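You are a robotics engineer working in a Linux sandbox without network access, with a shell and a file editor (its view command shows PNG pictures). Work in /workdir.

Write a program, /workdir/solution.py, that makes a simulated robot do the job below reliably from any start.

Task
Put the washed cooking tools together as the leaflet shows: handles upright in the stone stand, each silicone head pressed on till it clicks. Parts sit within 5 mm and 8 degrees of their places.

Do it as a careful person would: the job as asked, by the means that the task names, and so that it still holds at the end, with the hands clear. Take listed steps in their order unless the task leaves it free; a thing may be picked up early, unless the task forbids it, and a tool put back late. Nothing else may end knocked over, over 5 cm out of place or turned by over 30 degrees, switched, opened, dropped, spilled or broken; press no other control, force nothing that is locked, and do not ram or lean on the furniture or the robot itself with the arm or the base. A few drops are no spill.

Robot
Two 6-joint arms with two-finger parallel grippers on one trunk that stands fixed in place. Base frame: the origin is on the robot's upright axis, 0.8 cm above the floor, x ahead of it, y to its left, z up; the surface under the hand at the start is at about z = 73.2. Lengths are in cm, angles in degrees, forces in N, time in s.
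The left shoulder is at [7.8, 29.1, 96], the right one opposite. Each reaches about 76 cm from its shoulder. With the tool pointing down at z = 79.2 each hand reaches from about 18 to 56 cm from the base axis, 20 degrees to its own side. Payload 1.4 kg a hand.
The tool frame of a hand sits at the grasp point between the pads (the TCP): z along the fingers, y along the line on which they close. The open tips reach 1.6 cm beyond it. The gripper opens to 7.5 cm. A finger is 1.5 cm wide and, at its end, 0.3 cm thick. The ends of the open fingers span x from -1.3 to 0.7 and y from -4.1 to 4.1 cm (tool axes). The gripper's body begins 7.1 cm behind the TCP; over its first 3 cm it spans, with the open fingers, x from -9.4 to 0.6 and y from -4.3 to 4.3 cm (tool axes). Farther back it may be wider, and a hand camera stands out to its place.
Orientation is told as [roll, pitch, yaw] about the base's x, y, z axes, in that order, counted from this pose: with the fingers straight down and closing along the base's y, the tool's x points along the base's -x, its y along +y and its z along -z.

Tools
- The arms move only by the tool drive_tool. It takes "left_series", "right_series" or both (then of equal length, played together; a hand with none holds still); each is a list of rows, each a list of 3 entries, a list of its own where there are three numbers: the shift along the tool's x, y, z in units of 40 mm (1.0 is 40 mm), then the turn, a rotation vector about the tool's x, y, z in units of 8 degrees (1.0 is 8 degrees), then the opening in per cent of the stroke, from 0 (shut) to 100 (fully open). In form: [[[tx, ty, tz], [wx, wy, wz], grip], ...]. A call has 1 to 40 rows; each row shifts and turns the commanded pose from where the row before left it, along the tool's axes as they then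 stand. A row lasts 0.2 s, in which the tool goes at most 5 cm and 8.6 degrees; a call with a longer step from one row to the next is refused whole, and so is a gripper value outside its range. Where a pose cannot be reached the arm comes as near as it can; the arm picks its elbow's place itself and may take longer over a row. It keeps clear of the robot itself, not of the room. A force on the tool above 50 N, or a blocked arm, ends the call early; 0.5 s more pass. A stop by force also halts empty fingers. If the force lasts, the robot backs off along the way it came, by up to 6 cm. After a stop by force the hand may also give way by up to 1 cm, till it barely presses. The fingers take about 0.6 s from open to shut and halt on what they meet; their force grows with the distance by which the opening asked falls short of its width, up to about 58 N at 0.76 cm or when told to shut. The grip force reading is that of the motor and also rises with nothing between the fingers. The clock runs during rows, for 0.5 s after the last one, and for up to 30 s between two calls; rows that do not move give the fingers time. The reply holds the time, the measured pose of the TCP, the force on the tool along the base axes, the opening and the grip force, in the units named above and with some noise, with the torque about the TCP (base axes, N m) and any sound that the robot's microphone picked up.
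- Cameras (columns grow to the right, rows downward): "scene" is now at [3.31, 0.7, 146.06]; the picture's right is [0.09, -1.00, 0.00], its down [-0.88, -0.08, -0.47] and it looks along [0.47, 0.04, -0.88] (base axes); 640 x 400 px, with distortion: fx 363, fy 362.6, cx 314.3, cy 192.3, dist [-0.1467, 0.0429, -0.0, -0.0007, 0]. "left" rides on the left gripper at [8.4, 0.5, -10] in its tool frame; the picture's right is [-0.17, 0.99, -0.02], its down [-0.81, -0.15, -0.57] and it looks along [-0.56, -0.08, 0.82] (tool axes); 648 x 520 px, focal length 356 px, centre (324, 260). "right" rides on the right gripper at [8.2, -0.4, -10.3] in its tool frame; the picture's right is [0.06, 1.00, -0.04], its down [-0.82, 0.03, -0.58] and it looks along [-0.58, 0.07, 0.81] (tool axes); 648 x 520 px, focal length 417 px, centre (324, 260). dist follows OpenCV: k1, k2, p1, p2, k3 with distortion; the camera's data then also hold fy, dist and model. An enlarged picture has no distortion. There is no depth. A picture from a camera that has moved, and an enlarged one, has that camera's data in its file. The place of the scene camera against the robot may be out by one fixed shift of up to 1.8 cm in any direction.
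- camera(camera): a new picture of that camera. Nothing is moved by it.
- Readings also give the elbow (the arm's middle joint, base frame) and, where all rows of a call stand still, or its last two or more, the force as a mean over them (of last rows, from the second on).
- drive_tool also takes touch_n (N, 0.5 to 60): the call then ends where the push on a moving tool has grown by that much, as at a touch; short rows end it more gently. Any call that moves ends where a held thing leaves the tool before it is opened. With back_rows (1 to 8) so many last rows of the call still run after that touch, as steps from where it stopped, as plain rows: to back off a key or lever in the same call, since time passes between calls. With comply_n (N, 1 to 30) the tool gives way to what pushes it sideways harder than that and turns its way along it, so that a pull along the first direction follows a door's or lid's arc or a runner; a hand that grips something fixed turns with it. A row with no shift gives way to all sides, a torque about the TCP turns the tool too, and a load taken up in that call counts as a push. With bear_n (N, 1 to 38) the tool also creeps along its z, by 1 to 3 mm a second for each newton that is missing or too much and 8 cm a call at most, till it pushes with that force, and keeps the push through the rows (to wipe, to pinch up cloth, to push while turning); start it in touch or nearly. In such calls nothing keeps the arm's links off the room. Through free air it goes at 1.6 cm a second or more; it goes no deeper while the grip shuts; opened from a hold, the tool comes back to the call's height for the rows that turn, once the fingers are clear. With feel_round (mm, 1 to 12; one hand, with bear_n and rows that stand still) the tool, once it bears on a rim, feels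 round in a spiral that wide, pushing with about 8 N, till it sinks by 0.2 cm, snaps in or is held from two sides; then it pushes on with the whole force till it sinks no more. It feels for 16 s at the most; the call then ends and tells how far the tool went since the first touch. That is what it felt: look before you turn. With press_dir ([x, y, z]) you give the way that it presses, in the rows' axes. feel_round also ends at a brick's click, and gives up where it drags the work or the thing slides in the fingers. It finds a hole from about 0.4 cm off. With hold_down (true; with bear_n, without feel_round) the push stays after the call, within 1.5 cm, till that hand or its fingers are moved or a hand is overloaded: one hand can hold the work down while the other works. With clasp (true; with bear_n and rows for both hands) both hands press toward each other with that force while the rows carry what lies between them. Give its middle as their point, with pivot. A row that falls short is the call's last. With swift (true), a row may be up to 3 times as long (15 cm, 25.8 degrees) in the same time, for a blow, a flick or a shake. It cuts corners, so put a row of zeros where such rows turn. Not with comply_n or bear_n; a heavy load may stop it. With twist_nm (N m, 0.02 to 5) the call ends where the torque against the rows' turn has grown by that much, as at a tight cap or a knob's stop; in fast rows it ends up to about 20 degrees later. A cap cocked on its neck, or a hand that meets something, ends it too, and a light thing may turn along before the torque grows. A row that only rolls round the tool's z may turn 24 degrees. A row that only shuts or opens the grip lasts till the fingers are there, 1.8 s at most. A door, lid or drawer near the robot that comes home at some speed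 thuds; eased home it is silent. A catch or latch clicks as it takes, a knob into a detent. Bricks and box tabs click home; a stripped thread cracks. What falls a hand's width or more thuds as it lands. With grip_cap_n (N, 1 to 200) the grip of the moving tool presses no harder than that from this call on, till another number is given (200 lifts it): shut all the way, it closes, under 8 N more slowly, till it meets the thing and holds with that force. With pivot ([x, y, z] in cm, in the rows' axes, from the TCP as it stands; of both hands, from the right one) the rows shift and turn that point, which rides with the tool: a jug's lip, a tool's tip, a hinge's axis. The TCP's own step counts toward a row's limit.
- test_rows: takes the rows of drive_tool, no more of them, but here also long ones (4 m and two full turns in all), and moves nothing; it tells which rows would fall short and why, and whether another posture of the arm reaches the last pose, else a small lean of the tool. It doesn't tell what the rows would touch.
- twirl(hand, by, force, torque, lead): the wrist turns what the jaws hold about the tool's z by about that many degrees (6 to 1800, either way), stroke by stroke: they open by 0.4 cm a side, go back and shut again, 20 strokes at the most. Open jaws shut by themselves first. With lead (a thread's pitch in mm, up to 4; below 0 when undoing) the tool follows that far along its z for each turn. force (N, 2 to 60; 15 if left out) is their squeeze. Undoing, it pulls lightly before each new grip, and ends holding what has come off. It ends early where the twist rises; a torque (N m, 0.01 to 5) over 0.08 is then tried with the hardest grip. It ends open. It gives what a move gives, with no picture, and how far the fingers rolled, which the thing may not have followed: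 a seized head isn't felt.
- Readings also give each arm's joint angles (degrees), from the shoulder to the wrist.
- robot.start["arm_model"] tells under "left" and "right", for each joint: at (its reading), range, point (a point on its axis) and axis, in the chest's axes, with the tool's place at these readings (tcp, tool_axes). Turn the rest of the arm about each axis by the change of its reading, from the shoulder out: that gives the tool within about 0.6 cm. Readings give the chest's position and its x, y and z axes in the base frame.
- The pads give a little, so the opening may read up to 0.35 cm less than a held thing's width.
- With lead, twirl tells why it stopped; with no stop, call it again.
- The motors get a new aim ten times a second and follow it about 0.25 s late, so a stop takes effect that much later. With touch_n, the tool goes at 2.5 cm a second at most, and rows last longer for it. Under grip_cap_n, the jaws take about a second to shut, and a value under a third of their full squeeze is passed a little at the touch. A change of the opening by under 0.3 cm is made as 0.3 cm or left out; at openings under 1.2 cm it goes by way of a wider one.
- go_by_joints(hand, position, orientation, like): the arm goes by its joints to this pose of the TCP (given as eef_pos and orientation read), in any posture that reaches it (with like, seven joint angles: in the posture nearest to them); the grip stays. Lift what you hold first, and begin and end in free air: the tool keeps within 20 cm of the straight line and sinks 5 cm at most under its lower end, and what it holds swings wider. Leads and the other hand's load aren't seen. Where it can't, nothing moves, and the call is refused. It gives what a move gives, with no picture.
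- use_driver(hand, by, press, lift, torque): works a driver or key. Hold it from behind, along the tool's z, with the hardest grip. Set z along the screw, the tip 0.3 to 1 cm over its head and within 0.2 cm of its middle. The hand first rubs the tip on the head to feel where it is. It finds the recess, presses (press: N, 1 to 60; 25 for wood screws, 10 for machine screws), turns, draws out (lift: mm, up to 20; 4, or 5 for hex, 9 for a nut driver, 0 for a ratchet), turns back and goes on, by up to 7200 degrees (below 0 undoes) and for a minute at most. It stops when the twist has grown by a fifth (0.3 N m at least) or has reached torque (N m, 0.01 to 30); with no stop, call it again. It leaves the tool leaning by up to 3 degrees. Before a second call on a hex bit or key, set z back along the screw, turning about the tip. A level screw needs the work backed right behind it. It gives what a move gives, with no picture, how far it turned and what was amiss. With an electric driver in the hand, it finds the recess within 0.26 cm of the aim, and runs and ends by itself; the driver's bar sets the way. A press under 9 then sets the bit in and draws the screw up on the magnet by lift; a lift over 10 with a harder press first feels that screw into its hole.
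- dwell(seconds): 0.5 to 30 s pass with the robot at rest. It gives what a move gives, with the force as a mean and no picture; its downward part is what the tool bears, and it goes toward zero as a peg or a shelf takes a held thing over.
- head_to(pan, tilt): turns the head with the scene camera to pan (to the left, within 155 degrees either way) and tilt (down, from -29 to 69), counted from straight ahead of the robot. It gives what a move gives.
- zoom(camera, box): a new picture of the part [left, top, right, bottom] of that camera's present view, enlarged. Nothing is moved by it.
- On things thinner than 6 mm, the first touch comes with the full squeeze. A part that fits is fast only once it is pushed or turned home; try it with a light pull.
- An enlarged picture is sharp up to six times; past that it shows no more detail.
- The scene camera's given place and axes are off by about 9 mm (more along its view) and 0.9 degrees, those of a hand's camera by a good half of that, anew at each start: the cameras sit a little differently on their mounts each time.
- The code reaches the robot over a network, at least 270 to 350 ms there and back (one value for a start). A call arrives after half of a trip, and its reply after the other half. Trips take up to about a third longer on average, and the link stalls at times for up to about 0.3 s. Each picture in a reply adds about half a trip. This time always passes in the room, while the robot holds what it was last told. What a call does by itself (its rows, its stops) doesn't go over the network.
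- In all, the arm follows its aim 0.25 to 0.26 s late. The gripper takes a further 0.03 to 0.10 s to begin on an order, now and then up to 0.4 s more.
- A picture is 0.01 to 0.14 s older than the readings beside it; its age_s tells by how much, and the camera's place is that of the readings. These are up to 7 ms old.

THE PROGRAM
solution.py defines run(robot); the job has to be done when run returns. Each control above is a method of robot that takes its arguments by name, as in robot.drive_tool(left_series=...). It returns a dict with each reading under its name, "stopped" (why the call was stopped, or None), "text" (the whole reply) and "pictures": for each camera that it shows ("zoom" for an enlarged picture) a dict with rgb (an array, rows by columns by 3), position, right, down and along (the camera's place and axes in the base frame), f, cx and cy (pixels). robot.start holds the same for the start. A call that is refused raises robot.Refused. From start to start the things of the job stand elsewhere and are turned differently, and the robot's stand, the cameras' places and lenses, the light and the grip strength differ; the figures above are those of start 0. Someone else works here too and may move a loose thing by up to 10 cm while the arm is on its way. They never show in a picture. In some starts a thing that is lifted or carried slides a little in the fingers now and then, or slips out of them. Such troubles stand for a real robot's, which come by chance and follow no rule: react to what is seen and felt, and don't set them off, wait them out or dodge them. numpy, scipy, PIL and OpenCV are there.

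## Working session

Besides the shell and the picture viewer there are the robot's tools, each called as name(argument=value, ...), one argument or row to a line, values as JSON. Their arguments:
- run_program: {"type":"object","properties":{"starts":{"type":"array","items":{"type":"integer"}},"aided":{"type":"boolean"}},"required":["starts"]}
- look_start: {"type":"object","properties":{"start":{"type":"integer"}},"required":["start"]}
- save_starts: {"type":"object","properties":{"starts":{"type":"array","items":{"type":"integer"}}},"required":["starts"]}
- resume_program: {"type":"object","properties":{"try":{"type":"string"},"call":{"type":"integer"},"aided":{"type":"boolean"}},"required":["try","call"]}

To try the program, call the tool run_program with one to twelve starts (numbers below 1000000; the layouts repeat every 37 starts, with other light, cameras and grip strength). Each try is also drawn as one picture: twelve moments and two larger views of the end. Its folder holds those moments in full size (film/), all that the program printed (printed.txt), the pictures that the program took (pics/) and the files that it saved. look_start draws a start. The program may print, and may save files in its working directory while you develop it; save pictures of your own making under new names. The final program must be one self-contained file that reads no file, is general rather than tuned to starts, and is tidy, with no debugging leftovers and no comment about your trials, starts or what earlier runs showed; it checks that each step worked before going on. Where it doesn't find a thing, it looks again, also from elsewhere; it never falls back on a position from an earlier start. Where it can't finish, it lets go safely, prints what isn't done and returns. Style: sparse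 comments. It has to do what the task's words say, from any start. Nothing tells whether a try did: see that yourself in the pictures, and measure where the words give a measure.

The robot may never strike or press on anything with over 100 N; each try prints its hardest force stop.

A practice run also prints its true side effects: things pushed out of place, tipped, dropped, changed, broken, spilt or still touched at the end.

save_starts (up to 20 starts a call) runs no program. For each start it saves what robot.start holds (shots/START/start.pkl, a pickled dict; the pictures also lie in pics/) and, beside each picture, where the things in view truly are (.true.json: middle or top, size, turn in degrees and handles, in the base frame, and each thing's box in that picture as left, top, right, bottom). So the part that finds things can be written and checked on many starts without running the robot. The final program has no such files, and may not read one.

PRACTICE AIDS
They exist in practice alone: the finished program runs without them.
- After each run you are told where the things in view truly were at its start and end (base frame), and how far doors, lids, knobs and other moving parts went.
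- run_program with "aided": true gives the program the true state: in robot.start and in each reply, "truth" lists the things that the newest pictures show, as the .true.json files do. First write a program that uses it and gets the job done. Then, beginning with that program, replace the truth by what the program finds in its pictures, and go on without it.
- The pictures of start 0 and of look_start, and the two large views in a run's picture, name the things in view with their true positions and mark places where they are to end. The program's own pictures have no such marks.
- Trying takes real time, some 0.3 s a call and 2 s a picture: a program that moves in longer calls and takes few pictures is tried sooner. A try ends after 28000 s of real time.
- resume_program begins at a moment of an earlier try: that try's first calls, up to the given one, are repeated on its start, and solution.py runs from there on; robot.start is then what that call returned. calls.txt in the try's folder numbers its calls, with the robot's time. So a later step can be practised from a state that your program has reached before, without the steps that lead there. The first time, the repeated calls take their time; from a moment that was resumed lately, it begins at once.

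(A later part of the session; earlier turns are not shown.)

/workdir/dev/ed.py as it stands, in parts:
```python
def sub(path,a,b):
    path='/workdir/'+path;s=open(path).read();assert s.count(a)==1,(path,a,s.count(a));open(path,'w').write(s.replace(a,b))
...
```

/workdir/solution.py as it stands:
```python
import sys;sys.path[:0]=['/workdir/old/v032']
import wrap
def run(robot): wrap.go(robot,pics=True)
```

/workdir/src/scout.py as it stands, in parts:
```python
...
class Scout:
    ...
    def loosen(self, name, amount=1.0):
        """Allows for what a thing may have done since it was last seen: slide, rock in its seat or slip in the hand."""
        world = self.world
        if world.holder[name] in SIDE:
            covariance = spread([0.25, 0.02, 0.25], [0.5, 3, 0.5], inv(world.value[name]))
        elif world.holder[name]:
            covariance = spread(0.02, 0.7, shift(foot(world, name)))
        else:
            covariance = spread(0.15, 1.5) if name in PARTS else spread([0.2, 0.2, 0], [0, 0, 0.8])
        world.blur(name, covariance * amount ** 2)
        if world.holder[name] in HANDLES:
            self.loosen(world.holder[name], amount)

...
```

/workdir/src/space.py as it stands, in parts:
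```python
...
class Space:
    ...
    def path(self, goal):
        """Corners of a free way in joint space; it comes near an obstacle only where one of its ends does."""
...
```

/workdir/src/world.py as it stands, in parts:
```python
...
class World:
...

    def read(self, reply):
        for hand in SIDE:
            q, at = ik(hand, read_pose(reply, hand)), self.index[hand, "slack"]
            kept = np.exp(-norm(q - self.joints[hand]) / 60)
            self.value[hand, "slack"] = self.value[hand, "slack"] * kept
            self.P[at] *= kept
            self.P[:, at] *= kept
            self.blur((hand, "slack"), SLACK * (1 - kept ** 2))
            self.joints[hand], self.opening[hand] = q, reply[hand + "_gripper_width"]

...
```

```bash
cd /workdir && cat src/kin.py src/view.py; cat dev/ed.py
```

```text
"""Stands four handles in the stone stand and presses a silicone head onto each, as the leaflet shows.

Things are found by fitting their outlines to the pictures, and the same fits calibrate the arms and cameras.
Each part is picked up, handed over if need be, lined up under the other hand's camera, pressed home and measured.
"""
import contextlib
import copy
import functools
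import itertools
import re

import cv2
import numpy as np
from scipy.linalg import block_diag
from scipy.spatial.transform import Rotation

# ---- Geometry and the arms' kinematics (cm, degrees) ----

SIDE = {"left": 1.0, "right": -1.0}
OTHER = {"left": "right", "right": "left"}
AHEAD, LEFT, UP = np.eye(3)
DOWN = np.diag([-1.0, 1.0, -1.0])
LIMITS = np.array([[-148, 173], [-88, 118], [14, 175], [-88, 88], [2, 178], [-118, 118]], float)
STIFFNESS = np.array([6.0, 6.0, 6.0, 0.21, 0.21, 0.21])
STROKE = 7.5


def norm(v):
    return np.linalg.norm(v, axis=-1)


def unit(v):
    return np.asarray(v, float) / np.maximum(norm(v), 1e-9)[..., None]


def dot(a, b):
    return (a * b).sum(-1)


def turn(axis, degrees):
    return Rotation.from_rotvec(unit(axis) * np.radians(degrees)[..., None]).as_matrix()


def rotvec(R):
    return Rotation.from_matrix(R[..., :3, :3]).as_rotvec()


def pose(R=np.eye(3), p=(0, 0, 0)):
    T = np.zeros(np.broadcast_shapes(np.shape(R)[:-2], np.shape(p)[:-1]) + (4, 4))
    T[..., :3, :3], T[..., :3, 3], T[..., 3, 3] = R, p, 1.0
    return T


def shift(p):
    return pose(p=p)


def nudge(d):
    return pose(Rotation.from_rotvec(d[3:6]).as_matrix(), d[:3])


def inv(T):
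    return np.linalg.inv(T)


def apply(T, points):
    origin = T[:3, 3] if T.ndim == 2 else T[..., None, :3, 3]
    return np.asarray(points, float) @ np.swapaxes(T[..., :3, :3], -1, -2) + origin


def adjoint(T):
    R = T[:3, :3]
    return np.block([[R, np.cross(T[:3, 3], R.T).T], [np.zeros((3, 3)), R]])


def apart(A, B):
    """Distance and angle between two poses."""
    D = inv(A) @ B
    return norm(D[..., :3, 3]), np.degrees(norm(rotvec(D)))


def between(A, B, shares):
    D, shares = inv(A) @ B, np.asarray(shares)[:, None]
    return A @ pose(Rotation.from_rotvec(rotvec(D) * shares).as_matrix(), D[:3, 3] * shares)


def spread(cm, degrees, frame=np.eye(4)):
    """Covariance of a pose, from deviations along and about the axes of a frame given relative to it."""
    A = adjoint(frame) * np.r_[np.ones(3) * cm, np.ones(3) * np.radians(degrees)]
    return A @ A.T


def links(hand, q):
    """Points along the arm (foot, shoulder, elbow, bend, wrist, ball, motor), the joint axes and the tool pose."""
    s, a = SIDE[hand], np.moveaxis(np.radians(q), -1, 0)[..., None]
    out = np.cos(a[0]) * AHEAD - s * np.sin(a[0]) * LEFT
    side = np.cos(a[0]) * LEFT + s * np.sin(a[0]) * AHEAD

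    def leaning(angle):
        return np.sin(angle) * out + np.cos(angle) * UP

    foot = np.array([6.0, 30.0 * s, 96.0]) + 0 * out
    shoulder = foot + 2.0 * out
    elbow = shoulder + 26.4 * leaning(a[1])
    bend = elbow + 6.0 * leaning(a[1] + a[2] - np.pi / 2)
    wrist = bend + 24.5 * leaning(a[1] + a[2])
    d, u = leaning(a[1] + a[2] + a[3]), leaning(a[1] + a[2] + a[3] - np.pi / 2)
    ball = wrist + 7.4 * d
    c, r = s * (a[4] - np.pi / 2), -s * a[5]
    z, y = np.cos(c) * d + np.sin(c) * side, np.cos(c) * side - np.sin(c) * d
    x, y = np.sin(r) * y - np.cos(r) * u, np.sin(r) * u + np.cos(r) * y
    return (np.stack([foot, shoulder, elbow, bend, wrist, ball, ball + 6.0 * u], -2),
            np.stack([0 * out - s * UP, side, side, side, s * u, -s * z], -2),
            pose(np.stack([x, y, z], -1), ball + 16.63 * z + 4.4 * x))


def fk(hand, q):
    return links(hand, q)[2]


def leeway(q):
    return np.minimum(q - LIMITS[:, 0], LIMITS[:, 1] - q).min(-1)


def ik(hand, T):
    """Joint angles for tool poses; out of reach, they lie beyond the limits."""
    s, x, z = SIDE[hand], T[..., :3, 0], T[..., :3, 2]
    ball = T[..., :3, 3] - 16.63 * z - 4.4 * x - np.array([6.0, 30.0 * s, 96.0])
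    out = unit(ball * [1, 1, 0])
    side = np.cross(UP, out)
    c, b = np.arcsin(np.clip(dot(z, side), -1, 1)), np.arctan2(-z[..., 2], dot(z, out))
    u = np.sin(b)[..., None] * out + np.cos(b)[..., None] * UP
    r = np.arctan2(dot(x, np.cross(u, z)), -dot(x, u))
    far, high, fore = dot(ball, out) - 2.0 - 7.4 * np.cos(b), ball[..., 2] + 7.4 * np.sin(b), np.hypot(24.5, 6.0)
    bend = np.arccos(np.clip((far ** 2 + high ** 2 - 26.4 ** 2 - fore ** 2) / (2 * 26.4 * fore), -1, 1))
    q2 = np.arctan2(far, high) - np.arctan2(fore * np.sin(bend), 26.4 + fore * np.cos(bend))
    q1, q3 = -s * np.arctan2(out[..., 1], out[..., 0]), bend + np.arctan2(6.0, 24.5)
    return np.degrees(np.stack([q1, q2, q3, b - q2 - q3 + np.pi / 2, np.pi / 2 + s * c, -s * r], -1))


def jacobian(hand, q, point=(0, 0, 0)):
    """Shift (cm) and turn (rad) of a point that rides on the tool, for a degree of each joint."""
    points, axes, _ = links(hand, q)
    return np.radians(np.hstack([np.cross(axes, point - points[[0, 1, 2, 4, 5, 5]]), axes])).T


def weight_torques(hand, q):
    points, axes, T = links(hand, q)
    centres = np.array([(points[1] + points[2]) / 2, (points[3] + points[4]) / 2, points[5], points[5] + 6 * T[:3, 2]])
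    carried = np.array([[1, 1, 1, 1], [1, 1, 1, 1], [0, 1, 1, 1], [0, 0, 1, 1], [0, 0, 0, 1], [0, 0, 0, 1]])
    weights = carried * [0.144, 0.096, 0.046, 0.098]
    levers = weights @ centres - weights.sum(1)[:, None] * points[[0, 1, 2, 4, 5, 5]]
    return dot(axes, np.cross(UP, levers))


def lead(hand, q, point):
    """How far the aims of the soft joints must be ahead for each newton that a point of the tool pushes down."""
    return -np.degrees(jacobian(hand, q, apply(fk(hand, q), point))[2]) / 100 / STIFFNESS


def read_pose(reply, hand):
    R = Rotation.from_euler("xyz", reply[hand + "_orientation"], degrees=True).as_matrix()
    return pose(R @ DOWN, reply[hand + "_eef_pos"])
from shapes import *

# ---- Pictures ----

# Hue span (degrees) and least strength of each colour, in log(R/G), log(G/B).
HUES = {"pink": (-50, 26, 0.22), "green": (110, 178, 0.14), "yellow": (54, 96, 0.22),
        "blue": (186, 245, 0.14), "handle": (15, 80, 0.1)}


def camera_pose(picture):
    u, _, v = np.linalg.svd(np.column_stack([picture["right"], picture["down"], picture["along"]]))
    return pose(u @ v, picture["position"])


def chroma(rgb):
    log = np.log(rgb + 6.0)
    return log[..., :2] - log[..., 1:]


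def ramp(x, low, high):
    return np.clip((x - low) / (high - low), 0.0, 1.0)


def sample(image, points):
    return cv2.remap(image, np.asarray(points, np.float32), None, cv2.INTER_LINEAR, borderMode=cv2.BORDER_REPLICATE)


def likeness(rgb, cast, colour):
    """How well each pixel suits that colour, from 0 to 1."""
    c, light = chroma(rgb) - np.float32(cast), rgb.mean(-1)
    strength = np.hypot(c[..., 0], c[..., 1])
    if colour is None:
        return np.ones_like(light)
    if colour == "grey":
        return ramp(strength, 0.45, 0.25) * ramp(light, 15, 45)
    low, high, least = HUES[colour]
    off = abs((np.degrees(np.arctan2(c[..., 1], c[..., 0])) - (low + high) / 2 + 180) % 360 - 180)
    like = ramp(off - (high - low) / 2, 10, 0) * ramp(strength * (1 + 1.5 * ramp(light, 150, 230)), least / 2, least)
    return np.maximum(like, ramp(light, 200, 230)) * ramp(light, 20, 55) if colour == "handle" else like


class View:
    """A picture free of distortion, with its camera's data and the arms' readings."""

    def __init__(self, picture, camera, world):
        self.camera, self.nominal, self.f = camera, camera_pose(picture), picture["f"]
        self.centre = np.array([picture["cx"], picture["cy"]]) - 0.5
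        self.joints, self.opening, self.cast = dict(world.joints), dict(world.opening), world.cast[camera]
        rgb = np.ascontiguousarray(picture["rgb"][..., :3])
        if "dist" in picture:
            K = np.array([[self.f, 0, self.centre[0]], [0, self.f, self.centre[1]], [0, 0, 1]])
            rgb = cv2.undistort(rgb, K, np.array(picture["dist"], float))
        self.rgb = cv2.GaussianBlur(rgb.astype(np.float32), (0, 0), 0.8)
        self.size = np.array(rgb.shape[1::-1])
        self.lab = cv2.cvtColor((self.rgb / 255.0) ** 0.8, cv2.COLOR_RGB2Lab) * np.float32([0.6, 1.0, 1.0])

    def project(self, points):
        return points[..., :2] / np.maximum(points[..., 2:], 0.5) * self.f + self.centre

    def rays(self, pixels):
        return np.insert((np.asarray(pixels) - self.centre) / self.f, 2, 1.0, axis=-1)

    def shows(self, pixels, border=4):
        return ((pixels > border) & (pixels < self.size - 1 - border)).all(-1)

    def edges(self, colour, pixels, normals, reach):
        """Offset along each normal to the likeliest edge, and how clear that edge is."""
        steps = np.arange(-2 * int(reach) - 8, 2 * int(reach) + 9) / 2
        lines = pixels[:, None] + steps[:, None] * normals[:, None]
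        along = (normals[:, ::-1] * [1, -1])[:, None]
        profile, rgb = (sum(sample(image, lines + k * along) for k in (-2, 0, 2)) / 3 for image in (self.lab, self.rgb))
        slope, steps, like = norm(profile[:, 8:-4] - profile[:, 4:-8]), steps[6:-6], likeness(rgb, self.cast, colour)
        score = slope / (slope + 6) * np.exp(-0.5 * (steps / reach) ** 2)
        score *= (0.15 + 0.85 * like[:, :-12]) * (1 - 0.35 * like[:, 12:])
        peak = (slope[:, 1:-1] >= slope[:, :-2]) & (slope[:, 1:-1] >= slope[:, 2:])
        i, j = np.arange(len(pixels)), (score[:, 1:-1] * peak).argmax(1) + 1
        a, b, c = slope[i, j - 1], slope[i, j], slope[i, j + 1]
        offset = steps[j] + 0.25 * np.clip((c - a) / np.maximum(2 * b - a - c, 1e-6), -1, 1)
        return offset, ramp(b, 1.5, 6.0) * peak[i, j - 1] * (0.3 + 0.7 * like[i, j])


class EdgeMaps:
    """Edge strength with a colour on the inside, for 16 outward directions, in a shrunk picture."""

    def __init__(self, view, colour, shrink):
        lab, rgb = (cv2.resize(image, None, fx=1 / shrink, fy=1 / shrink, interpolation=cv2.INTER_AREA)
                    for image in (view.lab, view.rgb))
        gx, gy = cv2.Scharr(lab, -1, 1, 0) / 16, cv2.Scharr(lab, -1, 0, 1) / 16
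        xx, xy, yy = (np.einsum("ijk,ijk->ij", a, b) for a, b in ((gx, gx), (gx, gy), (gy, gy)))
        self.shrink, self.maps, like = shrink, [], likeness(rgb, view.cast, colour)
        for angle in np.arange(16, dtype=np.float32) * np.float32(np.pi / 8):
            c, s = np.cos(angle), np.sin(angle)
            across = np.maximum(c * c * xx + 2 * c * s * xy + s * s * yy, 0)
            edge = np.maximum(np.sqrt(across) - 1.3 * np.sqrt(np.maximum(xx + yy - across, 0)) - 1, 0)
            inner = cv2.warpAffine(like, np.float32([[1, 0, 1.7 * c], [0, 1, 1.7 * s]]), xx.shape[::-1])
            edge = edge / (edge + 5) * (0.1 + 0.9 * inner)
            self.maps.append(0.3 * edge + 0.7 * cv2.dilate(edge, np.ones((3, 3))))

    def slide(self, pixels, normals, reach):
        """Scores of an outline for all shifts within reach, and those shifts."""
        r = int(np.ceil(reach / self.shrink))
        cells = np.round((pixels + 0.5) / self.shrink - 0.5).astype(int)
        ways = np.round(np.arctan2(normals[:, 1], normals[:, 0]) * 8 / np.pi).astype(int) % 16
        total = np.zeros((2 * r + 1, 2 * r + 1), np.float32)
        for (x, y), way in zip(cells.tolist(), ways.tolist()):
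            x0, y0 = max(x - r, 0), max(y - r, 0)
            patch = self.maps[way][y0:max(y + r + 1, 0), x0:max(x + r + 1, 0)]
            total[y0 - y + r:y0 - y + r + patch.shape[0], x0 - x + r:x0 - x + r + patch.shape[1]] += patch
        steps = np.arange(-r, r + 1) * self.shrink
        return total.ravel() / max(len(cells), 1), np.stack(np.meshgrid(steps, steps), -1).reshape(-1, 2)


def thin_out(normals, count):
    """Indices of some outline points; those that face a rare way are favoured."""
    if not len(normals):
        return np.zeros(0, int)
    run = np.cumsum((normals @ normals[::4].T > 0.85).sum(1).clip(1) ** -0.5)
    return np.unique(np.searchsorted(run, (np.arange(count) + 0.5) / count * run[-1]))
def sub(path,a,b):
    path='/workdir/'+path;s=open(path).read();assert s.count(a)==1,(path,a,s.count(a));open(path,'w').write(s.replace(a,b))
def cut(path,a,b,new):
    path='/workdir/'+path;s=open(path).read();i=s.index(a);j=s.index(b,i) if b else len(s);open(path,'w').write(s[:i]+new+s[j:])
```

```bash
cd /workdir && cat src/space.py src/find.py
```

```text
from world import *

# ---- Keeping clear ----

TABLE_GUESS = 73.7
MARGIN = 3.0
SWING = np.array([0.9, 0.9, 0.8, 0.55, 0.5, 0.3])
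RANDOM = np.random.default_rng(0)


class Trouble(Exception):
    pass


def box_distances(spheres, boxes):
    """Distance from each box to each sphere."""
    back, halves = np.float32(inv(boxes[0])), np.float32(boxes[1])
    centres = np.float32(spheres[..., :3]).reshape(-1, 3).T
    x, y, z = (abs(back[:, i, :3] @ centres + back[:, i, 3:]) - halves[:, i:i + 1] for i in range(3))
    gaps = np.sqrt(x.clip(0) ** 2 + y.clip(0) ** 2 + z.clip(0) ** 2) + np.maximum(np.maximum(x, y), z).clip(None, 0)
    return gaps.reshape(len(halves), *spheres.shape[:-1]) - spheres[..., 3]


def box_gaps(spheres, boxes):
    return box_distances(spheres, boxes).min(0, initial=99)


def sphere_gap(a, b):
    p, q = a[..., :3], b[..., :3]
    squares = dot(p, p)[..., :, None] + dot(q, q)[..., None, :] - 2 * p @ np.swapaxes(q, -1, -2)
    return (np.sqrt(squares.clip(0)) - a[..., :, None, 3] - b[..., None, :, 3]).min((-1, -2))


def slab(low, high):
    return shift([(np.add(low, high)) / 2]), np.array([np.subtract(high, low) / 2])


def joined(*boxes):
    return tuple(np.concatenate(column) for column in zip(*boxes))


def surroundings(world, ignore=(), floor=0.0):
    """Boxes of the table (raised by floor), the edges of the work area, the robot's body and all that lies about."""
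    table, middle = (world.table, world.value["stand"][1, 3]) if "stand" in world.holder else (TABLE_GUESS, 0.0)
    return joined(slab((0, -150, 0), (200, 150, table + floor)),
                  slab((-40, -200, 0), (200, min(middle - 68, -55), 200)), slab((-40, -90, 0), (-19, 90, 200)),
                  slab((-40, -90, 0), (4, -48, 200)), slab((-40, 48, 0), (4, 90, 200)),
                  slab((-40, -7, 0), (9, 7, 170)), slab((-40, -50, 0), (15.5, 50, 89)),
                  world.boxes(name for name in world.lying() if name not in ignore))


def laden(world, hand):
    name = world.held(hand)
    load = [carry(world.value[name], SHAPES[name].spheres * world.scale)] if name else []
    return np.vstack(load + [world.gripper(hand)])


class Space:
    """Clearance of one arm from some boxes, from itself and, if asked, from the other arm as it stands."""

    def __init__(self, world, hand, boxes, on_tool=None, alone=False):
        self.world, self.hand, self.boxes, other = world, hand, boxes, OTHER[hand]
        self.on_tool = laden(world, hand) if on_tool is None else on_tool
        self.other = None if alone else world.spheres(other, world.joints[other], laden(world, other))

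    def gaps(self, q):
        """One gap for each obstacle, along the first axis."""
        spheres = self.world.spheres(self.hand, q, self.on_tool)
        gaps = [*box_distances(spheres[..., 2:, :], self.boxes).min(-1),
                sphere_gap(spheres[..., :10, :], spheres[..., len(LINK_RADII):, :])]
        return np.array(gaps if self.other is None else gaps + [sphere_gap(spheres, self.other)])

    def gap(self, q):
        return self.gaps(q).min(0)

    def path(self, goal):
        """Corners of a free way in joint space; it comes near an obstacle only where one of its ends does."""
        ends = np.array([self.world.joints[self.hand], goal])
        tight = self.gaps(ends)
        tight = tight - 0.2 * abs(tight).clip(0.1, 3)

        def passes(a, b, slope, margin):
            line = np.linspace(a, b, int(norm((b - a) * SWING) / 1.2) + 2)
            for q in (line[len(line) // 8::len(line) // 4 + 1], line):
                away = (norm((q[:, None] - ends) * SWING) - 4).clip(0)
                if (self.gaps(q) < (tight[:, None] + slope * away).min(-1).clip(None, margin)).any():
                    return False
            return True

        lifts = [ik(self.hand, shift(np.outer(np.arange(3, 19, 3), UP)) @ T) for T in fk(self.hand, ends)]
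        for slope, margin in ((0.3, MARGIN), (0.12, MARGIN), (0.03, MARGIN), (0.03, MARGIN / 3)):
            test = functools.partial(passes, slope=slope, margin=margin)
            corners = list(ends) if test(*ends) else connect(ends, lifts, test)
            if corners:
                return corners
        raise Trouble(f"no free way for the {self.hand} arm")


def connect(ends, lifts, passes):
    """Grows a tree from each end, first straight up and then at random, until the two meet."""
    low = np.maximum(ends.min(0) - [30, 35, 35, 70, 70, 70], LIMITS[:, 0] + 9)
    high = np.minimum(ends.max(0) + [30, 25, 25, 70, 70, 70], LIMITS[:, 1] - 9)
    trees = [[[end]] for end in ends]
    for tree, lift in zip(trees, lifts):
        for q in lift:
            if leeway(q) > 3 and passes(tree[-1][-1], q):
                tree.append(tree[-1] + [q])

    def nearest(tree, q):
        return tree[norm((np.array([branch[-1] for branch in tree]) - q) * SWING).argmin()]

    for n in range(700):
        q = RANDOM.uniform(low, high)
        branch = nearest(trees[n % 2], q)
        q = branch[-1] + (q - branch[-1]) * min(1, RANDOM.uniform(4, 25) / norm((q - branch[-1]) * SWING))
        if passes(branch[-1], q):
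            trees[n % 2].append(branch + [q])
            rest = nearest(trees[1 - n % 2], q)
            if passes(q, rest[-1]):
                return shortened((branch + [q] + rest[::-1])[::1 - 2 * (n % 2)], passes)
    return None


def shortened(corners, passes):
    for _ in range(3):
        fine = [q for a, b in zip(corners, corners[1:]) for q in np.linspace(a, b, 4)[1:]]
        corners = corners[:1]
        while fine:
            n = next((n for n in range(len(fine) - 1, 0, -1) if passes(corners[-1], fine[n])), 0)
            corners, fine = corners + [fine[n]], fine[n + 1:]
        corners.reverse()
    return corners[::-1]


def way_out(world, hand):
    """The end of a short straight move that gets a hand clear, unless it is clear already."""
    T, space = world.place(hand), Space(world, hand, surroundings(world))
    best = space.gap(world.joints[hand]), None
    if best[0] < 2:
        for way in unit([UP, -T[:3, 2], UP - T[:3, 2]]):
            poses = shift(np.outer(np.linspace(0.5, 6, 12), way)) @ T
            joints = world.reach(hand, poses)
            gaps = space.gap(joints)
            if leeway(joints).min() > 1 and (gaps.mean() + 3 * gaps.min()) / 4 > best[0]:
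                best = (gaps.mean() + 3 * gaps.min()) / 4, poses[-1]
    return best[1]


def viewpoint(world, hand, targets, nearest, cost, floor=7.0, shun=None):
    """Joint angles from which the hand's camera sees the targets; cost(joints, lines of sight) chooses among them."""
    n, middle, other = 8000, targets.mean(0), OTHER[hand]
    azimuth, slope = RANDOM.uniform(0, 360, n), RANDOM.uniform(5, 85, n)
    R = turn(UP, azimuth) @ turn(LEFT, 90 + slope) @ turn(UP, RANDOM.uniform(0, 360, n))
    lenses = pose(R @ turn(AHEAD, -17), middle - R[..., 2] * RANDOM.uniform(nearest, 50, (n, 1)))
    q = world.reach(hand, lenses @ inv(world.value[hand, "eye"]))
    usable = leeway(q) > 10
    q, lenses = q[usable], lenses[usable]
    space = Space(world, hand, surroundings(world, floor=floor))
    spheres = world.spheres(other, world.joints[other], world.gripper(other)) if shun is None else shun
    boxes = world.boxes(name for name in world.lying()
                        if name != "board" and box_gaps(np.append(middle, 0)[None], world.boxes([name]))[0] > 1)
    found = []
    for rank, i in enumerate(np.argsort(cost(q, middle - lenses[:, :3, 3]))):
        if space.gap(q[i]) > 3 and sphere_gap(world.spheres(hand, q[i], space.on_tool), spheres) > 6:
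            found.append((hidden(lenses[i, :3, 3], targets, spheres, boxes).mean() + rank / len(q) / 2, i))
            if len(found) >= 60 or min(found)[0] <= rank / len(q) / 2:
                break
    return q[min(found)[1]] if found else None
from rig import *

# ---- Finding things ----

FLAT = turn(AHEAD, 90)
# Places on the leaflet's face, in mm from its top left corner.
STEP_ICONS = [(295, 35), (397, 35), (93, 161), (195, 161)]
FINISHED_ROW = [(230, 186), (250, 189), (270, 192), (290, 198)]


def on_level(world, view, pixels, height):
    lens = world.eye(view)[0]
    rays = view.rays(pixels) @ lens[:3, :3].T
    return lens[:3, 3] + rays * (height - lens[2, 3]) / np.minimum(rays[..., 2:], -0.01)


def fair_fit(world, views, name):
    """The fit to all views, taken in either order, or to all but one in which the thing does not stand out."""
    fit = Fit(world, views, name)
    if len(fit.sights) > 1 and fit.score() < 0.88:
        fit = max(fit, Fit(world, views[::-1], name), key=Fit.score)
    if len(fit.sights) < 3 or min(fit.qualities) > 0.5:
        return fit
    fewer = Fit(world, [s.view for n, s in enumerate(fit.sights) if n != np.argmin(fit.qualities)], name)
    fewer.quality -= 0.1
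    return fewer if min(fewer.qualities) > 0.75 and fewer.quality > fit.quality else fit


def measure(world, views, name, least=0.65, share=0.0):
    fit = fair_fit(world, views, name)
    good = fit.quality >= least and fit.share >= share
    if good:
        fit.accept()
    return good


def crowded(world, name, T):
    """Whether a part at this pose would lie inside another thing."""
    others = world.boxes(other for other in world.holder if other not in (name, "board"))
    return name in PARTS and (box_gaps(carry(T, SHAPES[name].spheres[::3] * world.scale), others) < -0.2).mean() > 0.3


def best_fit(world, views, name, guesses, cm, degrees, least, holder=None):
    """Tries each guess and puts the thing where it fits best, if that is good enough."""
    trial, tried = copy.deepcopy(world), []
    for guess in guesses:
        trial.put(name, guess, cm, degrees, holder)
        fit = Fit(trial, views, name)
        if fit.score() >= least and (fit.count > 70 if holder else not crowded(world, name, fit.pose)):
            tried.append((fit.score(), fit.pose))
    if tried:
        world.put(name, max(tried, key=lambda entry: entry[0])[1], cm, degrees, holder)
    return bool(tried)


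def stand_guesses(world, view):
    """Poses at which four dark spots lie evenly in a row on grey."""
    plain = cv2.morphologyEx(view.rgb, cv2.MORPH_CLOSE, np.ones((int(view.f / 22) | 1,) * 2))
    dark = (view.rgb.mean(2) < 0.6 * plain.mean(2)) & (likeness(plain, chroma(plain) / 2, "grey") > 0.5)
    _, _, stats, centres = cv2.connectedComponentsWithStats(np.uint8(dark))
    spots = on_level(world, view, centres[1:][stats[1:, 4] > (view.f / 140) ** 2], TABLE_GUESS + STAND_HEIGHT)
    rows = []
    for a, b in itertools.combinations(spots, 2):
        if 0.82 < norm(a - b) / (3 * PITCH) < 1.18:
            miss = max(norm(spots - a - (b - a) * share).min() for share in (1 / 3, 2 / 3))
            rows.append((miss, pose(turn(UP, np.degrees(np.arctan2(*(b - a)[1::-1])) % 180 - 180), (a + b) / 2)))
    return [T for miss, T in sorted(rows, key=lambda row: row[0])[:8] if miss < 0.8]


def balance_white(world, view):
    top = np.array([[x, y, 0] for x in np.linspace(-13, 13, 14) for y in (-2.4, 2.4)]) * world.scale
    pixels = view.project(apply(inv(world.eye(view)[0]) @ world.place("stand"), top))
    world.cast[view.camera][:] = np.median(chroma(sample(view.rgb, pixels[None])[0]), 0) - [0.02, 0.05]


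def scan(world, views, name, turns, places, reach):
    """Slides a thing's outline, turned in each way, about each place; gives poses, the best first."""
    shape, found = SHAPES[name], []
    size = np.diag([world.size(shape)] * 3 + [1])
    backs = [inv(world.eye(view)[0]) for view in views]
    seen = np.array([apply(back, places) for back in backs])
    room = np.array([(view.size / 2 - abs(view.project(p) - view.size / 2)).min(1) / view.f * p[:, 2].clip(0)
                     for view, p in zip(views, seen)])
    for n, view in enumerate(views):
        mine = np.flatnonzero((room.argmax(0) == n) & (room[n] > 0))
        if not len(mine):
            continue
        maps = EdgeMaps(view, shape.colour, max(1, round(view.f / np.median(seen[n, mine, 2]) * shape.grain)))
        for i, R in itertools.product(mine, turns):
            M = backs[n] @ pose(R, places[i]) @ size
            points, normals = shape.contour(view, M)
            few = thin_out(normals, 48)
            if len(few) > 30:
                scores, shifts = maps.slide(view.project(apply(M, points[few])), normals[few], reach * view.f / M[2, 3])
                square = scores.reshape(-1, round(len(scores) ** 0.5))
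                peaks = np.flatnonzero((square >= cv2.dilate(square, np.ones((9, 9)))) & (square > 0.15))
                peaks = peaks[np.argsort(-scores[peaks])[:4]]
                spots = on_level(world, view, view.project(seen[n, i]) + shifts[peaks], places[i][2])
                found += [(score, pose(R, spot)) for score, spot in zip(scores[peaks], spots)]
    return sorted(found, key=lambda entry: -entry[0])


def grid(xs, ys, height):
    return np.array([[x, y, height] for x in xs for y in ys], float)


def distinct(found, count):
    kept = []
    for _, T in found[:400]:
        if len(kept) < count and all(cm > 1.5 or degrees > 25 for cm, degrees in (apart(T, other) for other in kept)):
            kept.append(T)
    return kept


def spot_leaflet(world, view):
    places = grid((62, 74, 86), range(-30, 31, 15), world.table + SHEET[0, 2])
    found = scan(world, [view], "leaflet", turn(UP, np.arange(-130, -49, 4)), places, 9)
    return best_fit(world, [view], "leaflet", distinct(found, 8), [1.5, 1.5, 0.1], [0.5, 0.1, 4], 0.45)


def read_leaflet(world, view):
    """The heads in the order of the steps 3 to 6, and in their order along the finished stand."""
    corners = view.project(apply(inv(world.eye(view)[0]) @ world.place("leaflet"), SHEET))
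    flatten = cv2.getPerspectiveTransform(np.float32(corners), np.float32((SQUARE[:, :2] + 1) * [210, 141]))
    sheet = cv2.warpPerspective(view.rgb, flatten, (420, 282))
    cast = np.median(chroma(sheet).reshape(-1, 2), 0)
    strength, orders = norm(chroma(sheet) - cast).clip(0, 0.6), list(itertools.permutations(HEADS))
    likes = {name: cv2.blur(likeness(sheet, cast, name) * strength, (13, 25)) for name in HEADS}
    return [max(orders, key=lambda order: sum(likes[name][y, x] for name, (x, y) in zip(order, spots)))
            for spots in (STEP_ICONS, FINISHED_ROW)]


def spot_board(world, views, near):
    places = grid(near[0] + [-6, 6], near[1] + [-6, 6], world.table + BOARD_HEIGHT * world.scale)
    found = scan(world, views[:3], "board", turn(UP, np.arange(0, 90, 3)), places, 7)
    if best_fit(world, views, "board", distinct(found, 5), [0.7, 0.7, 0.1], [0.1, 0.1, 3], 0.5):
        measure(world, views, "board", 0.5)


def spot_parts(world, views, names, xs, ys):
    """Rough poses of parts of one kind, from their outlines."""
    shape, yaws = SHAPES[names[0]], turn(UP, np.arange(0, 360, 15))
    if names[0] in HANDLES:
        found = scan(world, views, names[0], turn(UP, np.arange(0, 180, 3)) @ FLAT, grid(xs, ys, world.table + 2), 7)
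    else:
        lying = np.concatenate([yaws @ FLAT, yaws @ FLAT @ turn(UP, 90)])
        found = scan(world, views, names[0], lying, grid(xs, ys, world.table + 1.6), 7)
        found += scan(world, views, names[0], yaws[:12], grid(xs, ys, world.table + 1 + shape.length / 2), 7)
    found.sort(key=lambda entry: -entry[0])
    for name in names:
        free = [(score, T) for score, T in found[:600] if not crowded(world, name, T)]
        guesses = [T @ pose(turn(LEFT, flip)) for T in distinct(free, 14) for flip in (0, 180)[:1 + (T[2, 2] < 0.5)]]
        best_fit(world, views, name, guesses, 0.5, [4, 4, 10], 0.45)


def pin_down(world, views, name, least):
    """Refines a rough pose from several sides, trying each end and each face up, level first and then aslant."""
    T = world.place(name)
    if T[2, 2] > 0.7:
        upright = pose(turn(UP, np.degrees(np.arctan2(T[1, 0], T[0, 0]))), T[:3, 3])
        rounds, degrees = [upright @ pose(turn(UP, np.arange(0, 180, 30)))], [1.5, 1.5, 12]
    else:
        level = pose(turn(UP, np.degrees(np.arctan2(T[0, 2], -T[1, 2]))) @ FLAT, T[:3, 3])
        rolls, degrees = ((0, 90), [4, 3, 2]) if name in HANDLES else (range(0, 180, 30), [7, 6, 12])
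        rounds = [[level @ pose(turn(AHEAD, slant) @ turn(LEFT, flip) @ turn(UP, roll), LEFT * abs(slant) / 12)
                   for slant in slants for flip in (0, 180) for roll in rolls] for slants in ((0,), (-40, -17, 17, 40))]
    for guesses in rounds:
        if best_fit(world, views, name, guesses, 0.8, degrees, 0.4):
            if name in HANDLES:
                best_fit(world, views, name, world.place(name) @ pose(turn(LEFT, [0, 180])), 0.3, 1, 0.4)
                world.put(name, world.place(name), 0.8, degrees)
            if measure(world, views, name, least, 0.45):
                return
    world.forget(name)
```

```bash
cd /workdir && python - <<'E'
import sys;sys.path.insert(0,'dev')
from ed import *
sub('src/world.py','''            self.P[at] *= kept
            self.P[:, at] *= kept
''','''            self.damp(at, kept)
''')
sub('src/world.py','''    def read(self, reply):
''','''    def damp(self, at, kept):
        self.P[at] *= kept
        self.P[:, at] *= kept

    def hold_square(self, name):
        """Takes a part's turn about its length as nearly certain, as it is for flat faces between the pads."""
        at = self.index[name].stop - 1
        self.damp(at, min(1, np.radians(0.25) / np.sqrt(self.P[at, at])))

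    def read(self, reply):
''')
sub('src/scout.py','''        if world.holder[name] in HANDLES:
            self.loosen(''','''        if name in HANDLES and world.holder[name] in SIDE:
            world.hold_square(name)
        if world.holder[name] in HANDLES:
            self.loosen(''')
E
sh dev/snap.sh 033 && cat solution.py && python -c "
import sys;sys.path.insert(0,'src');import job"
```

```text
import sys;sys.path[:0]=['/workdir/old/v033']
import wrap
def run(robot): wrap.go(robot,pics=True)
```

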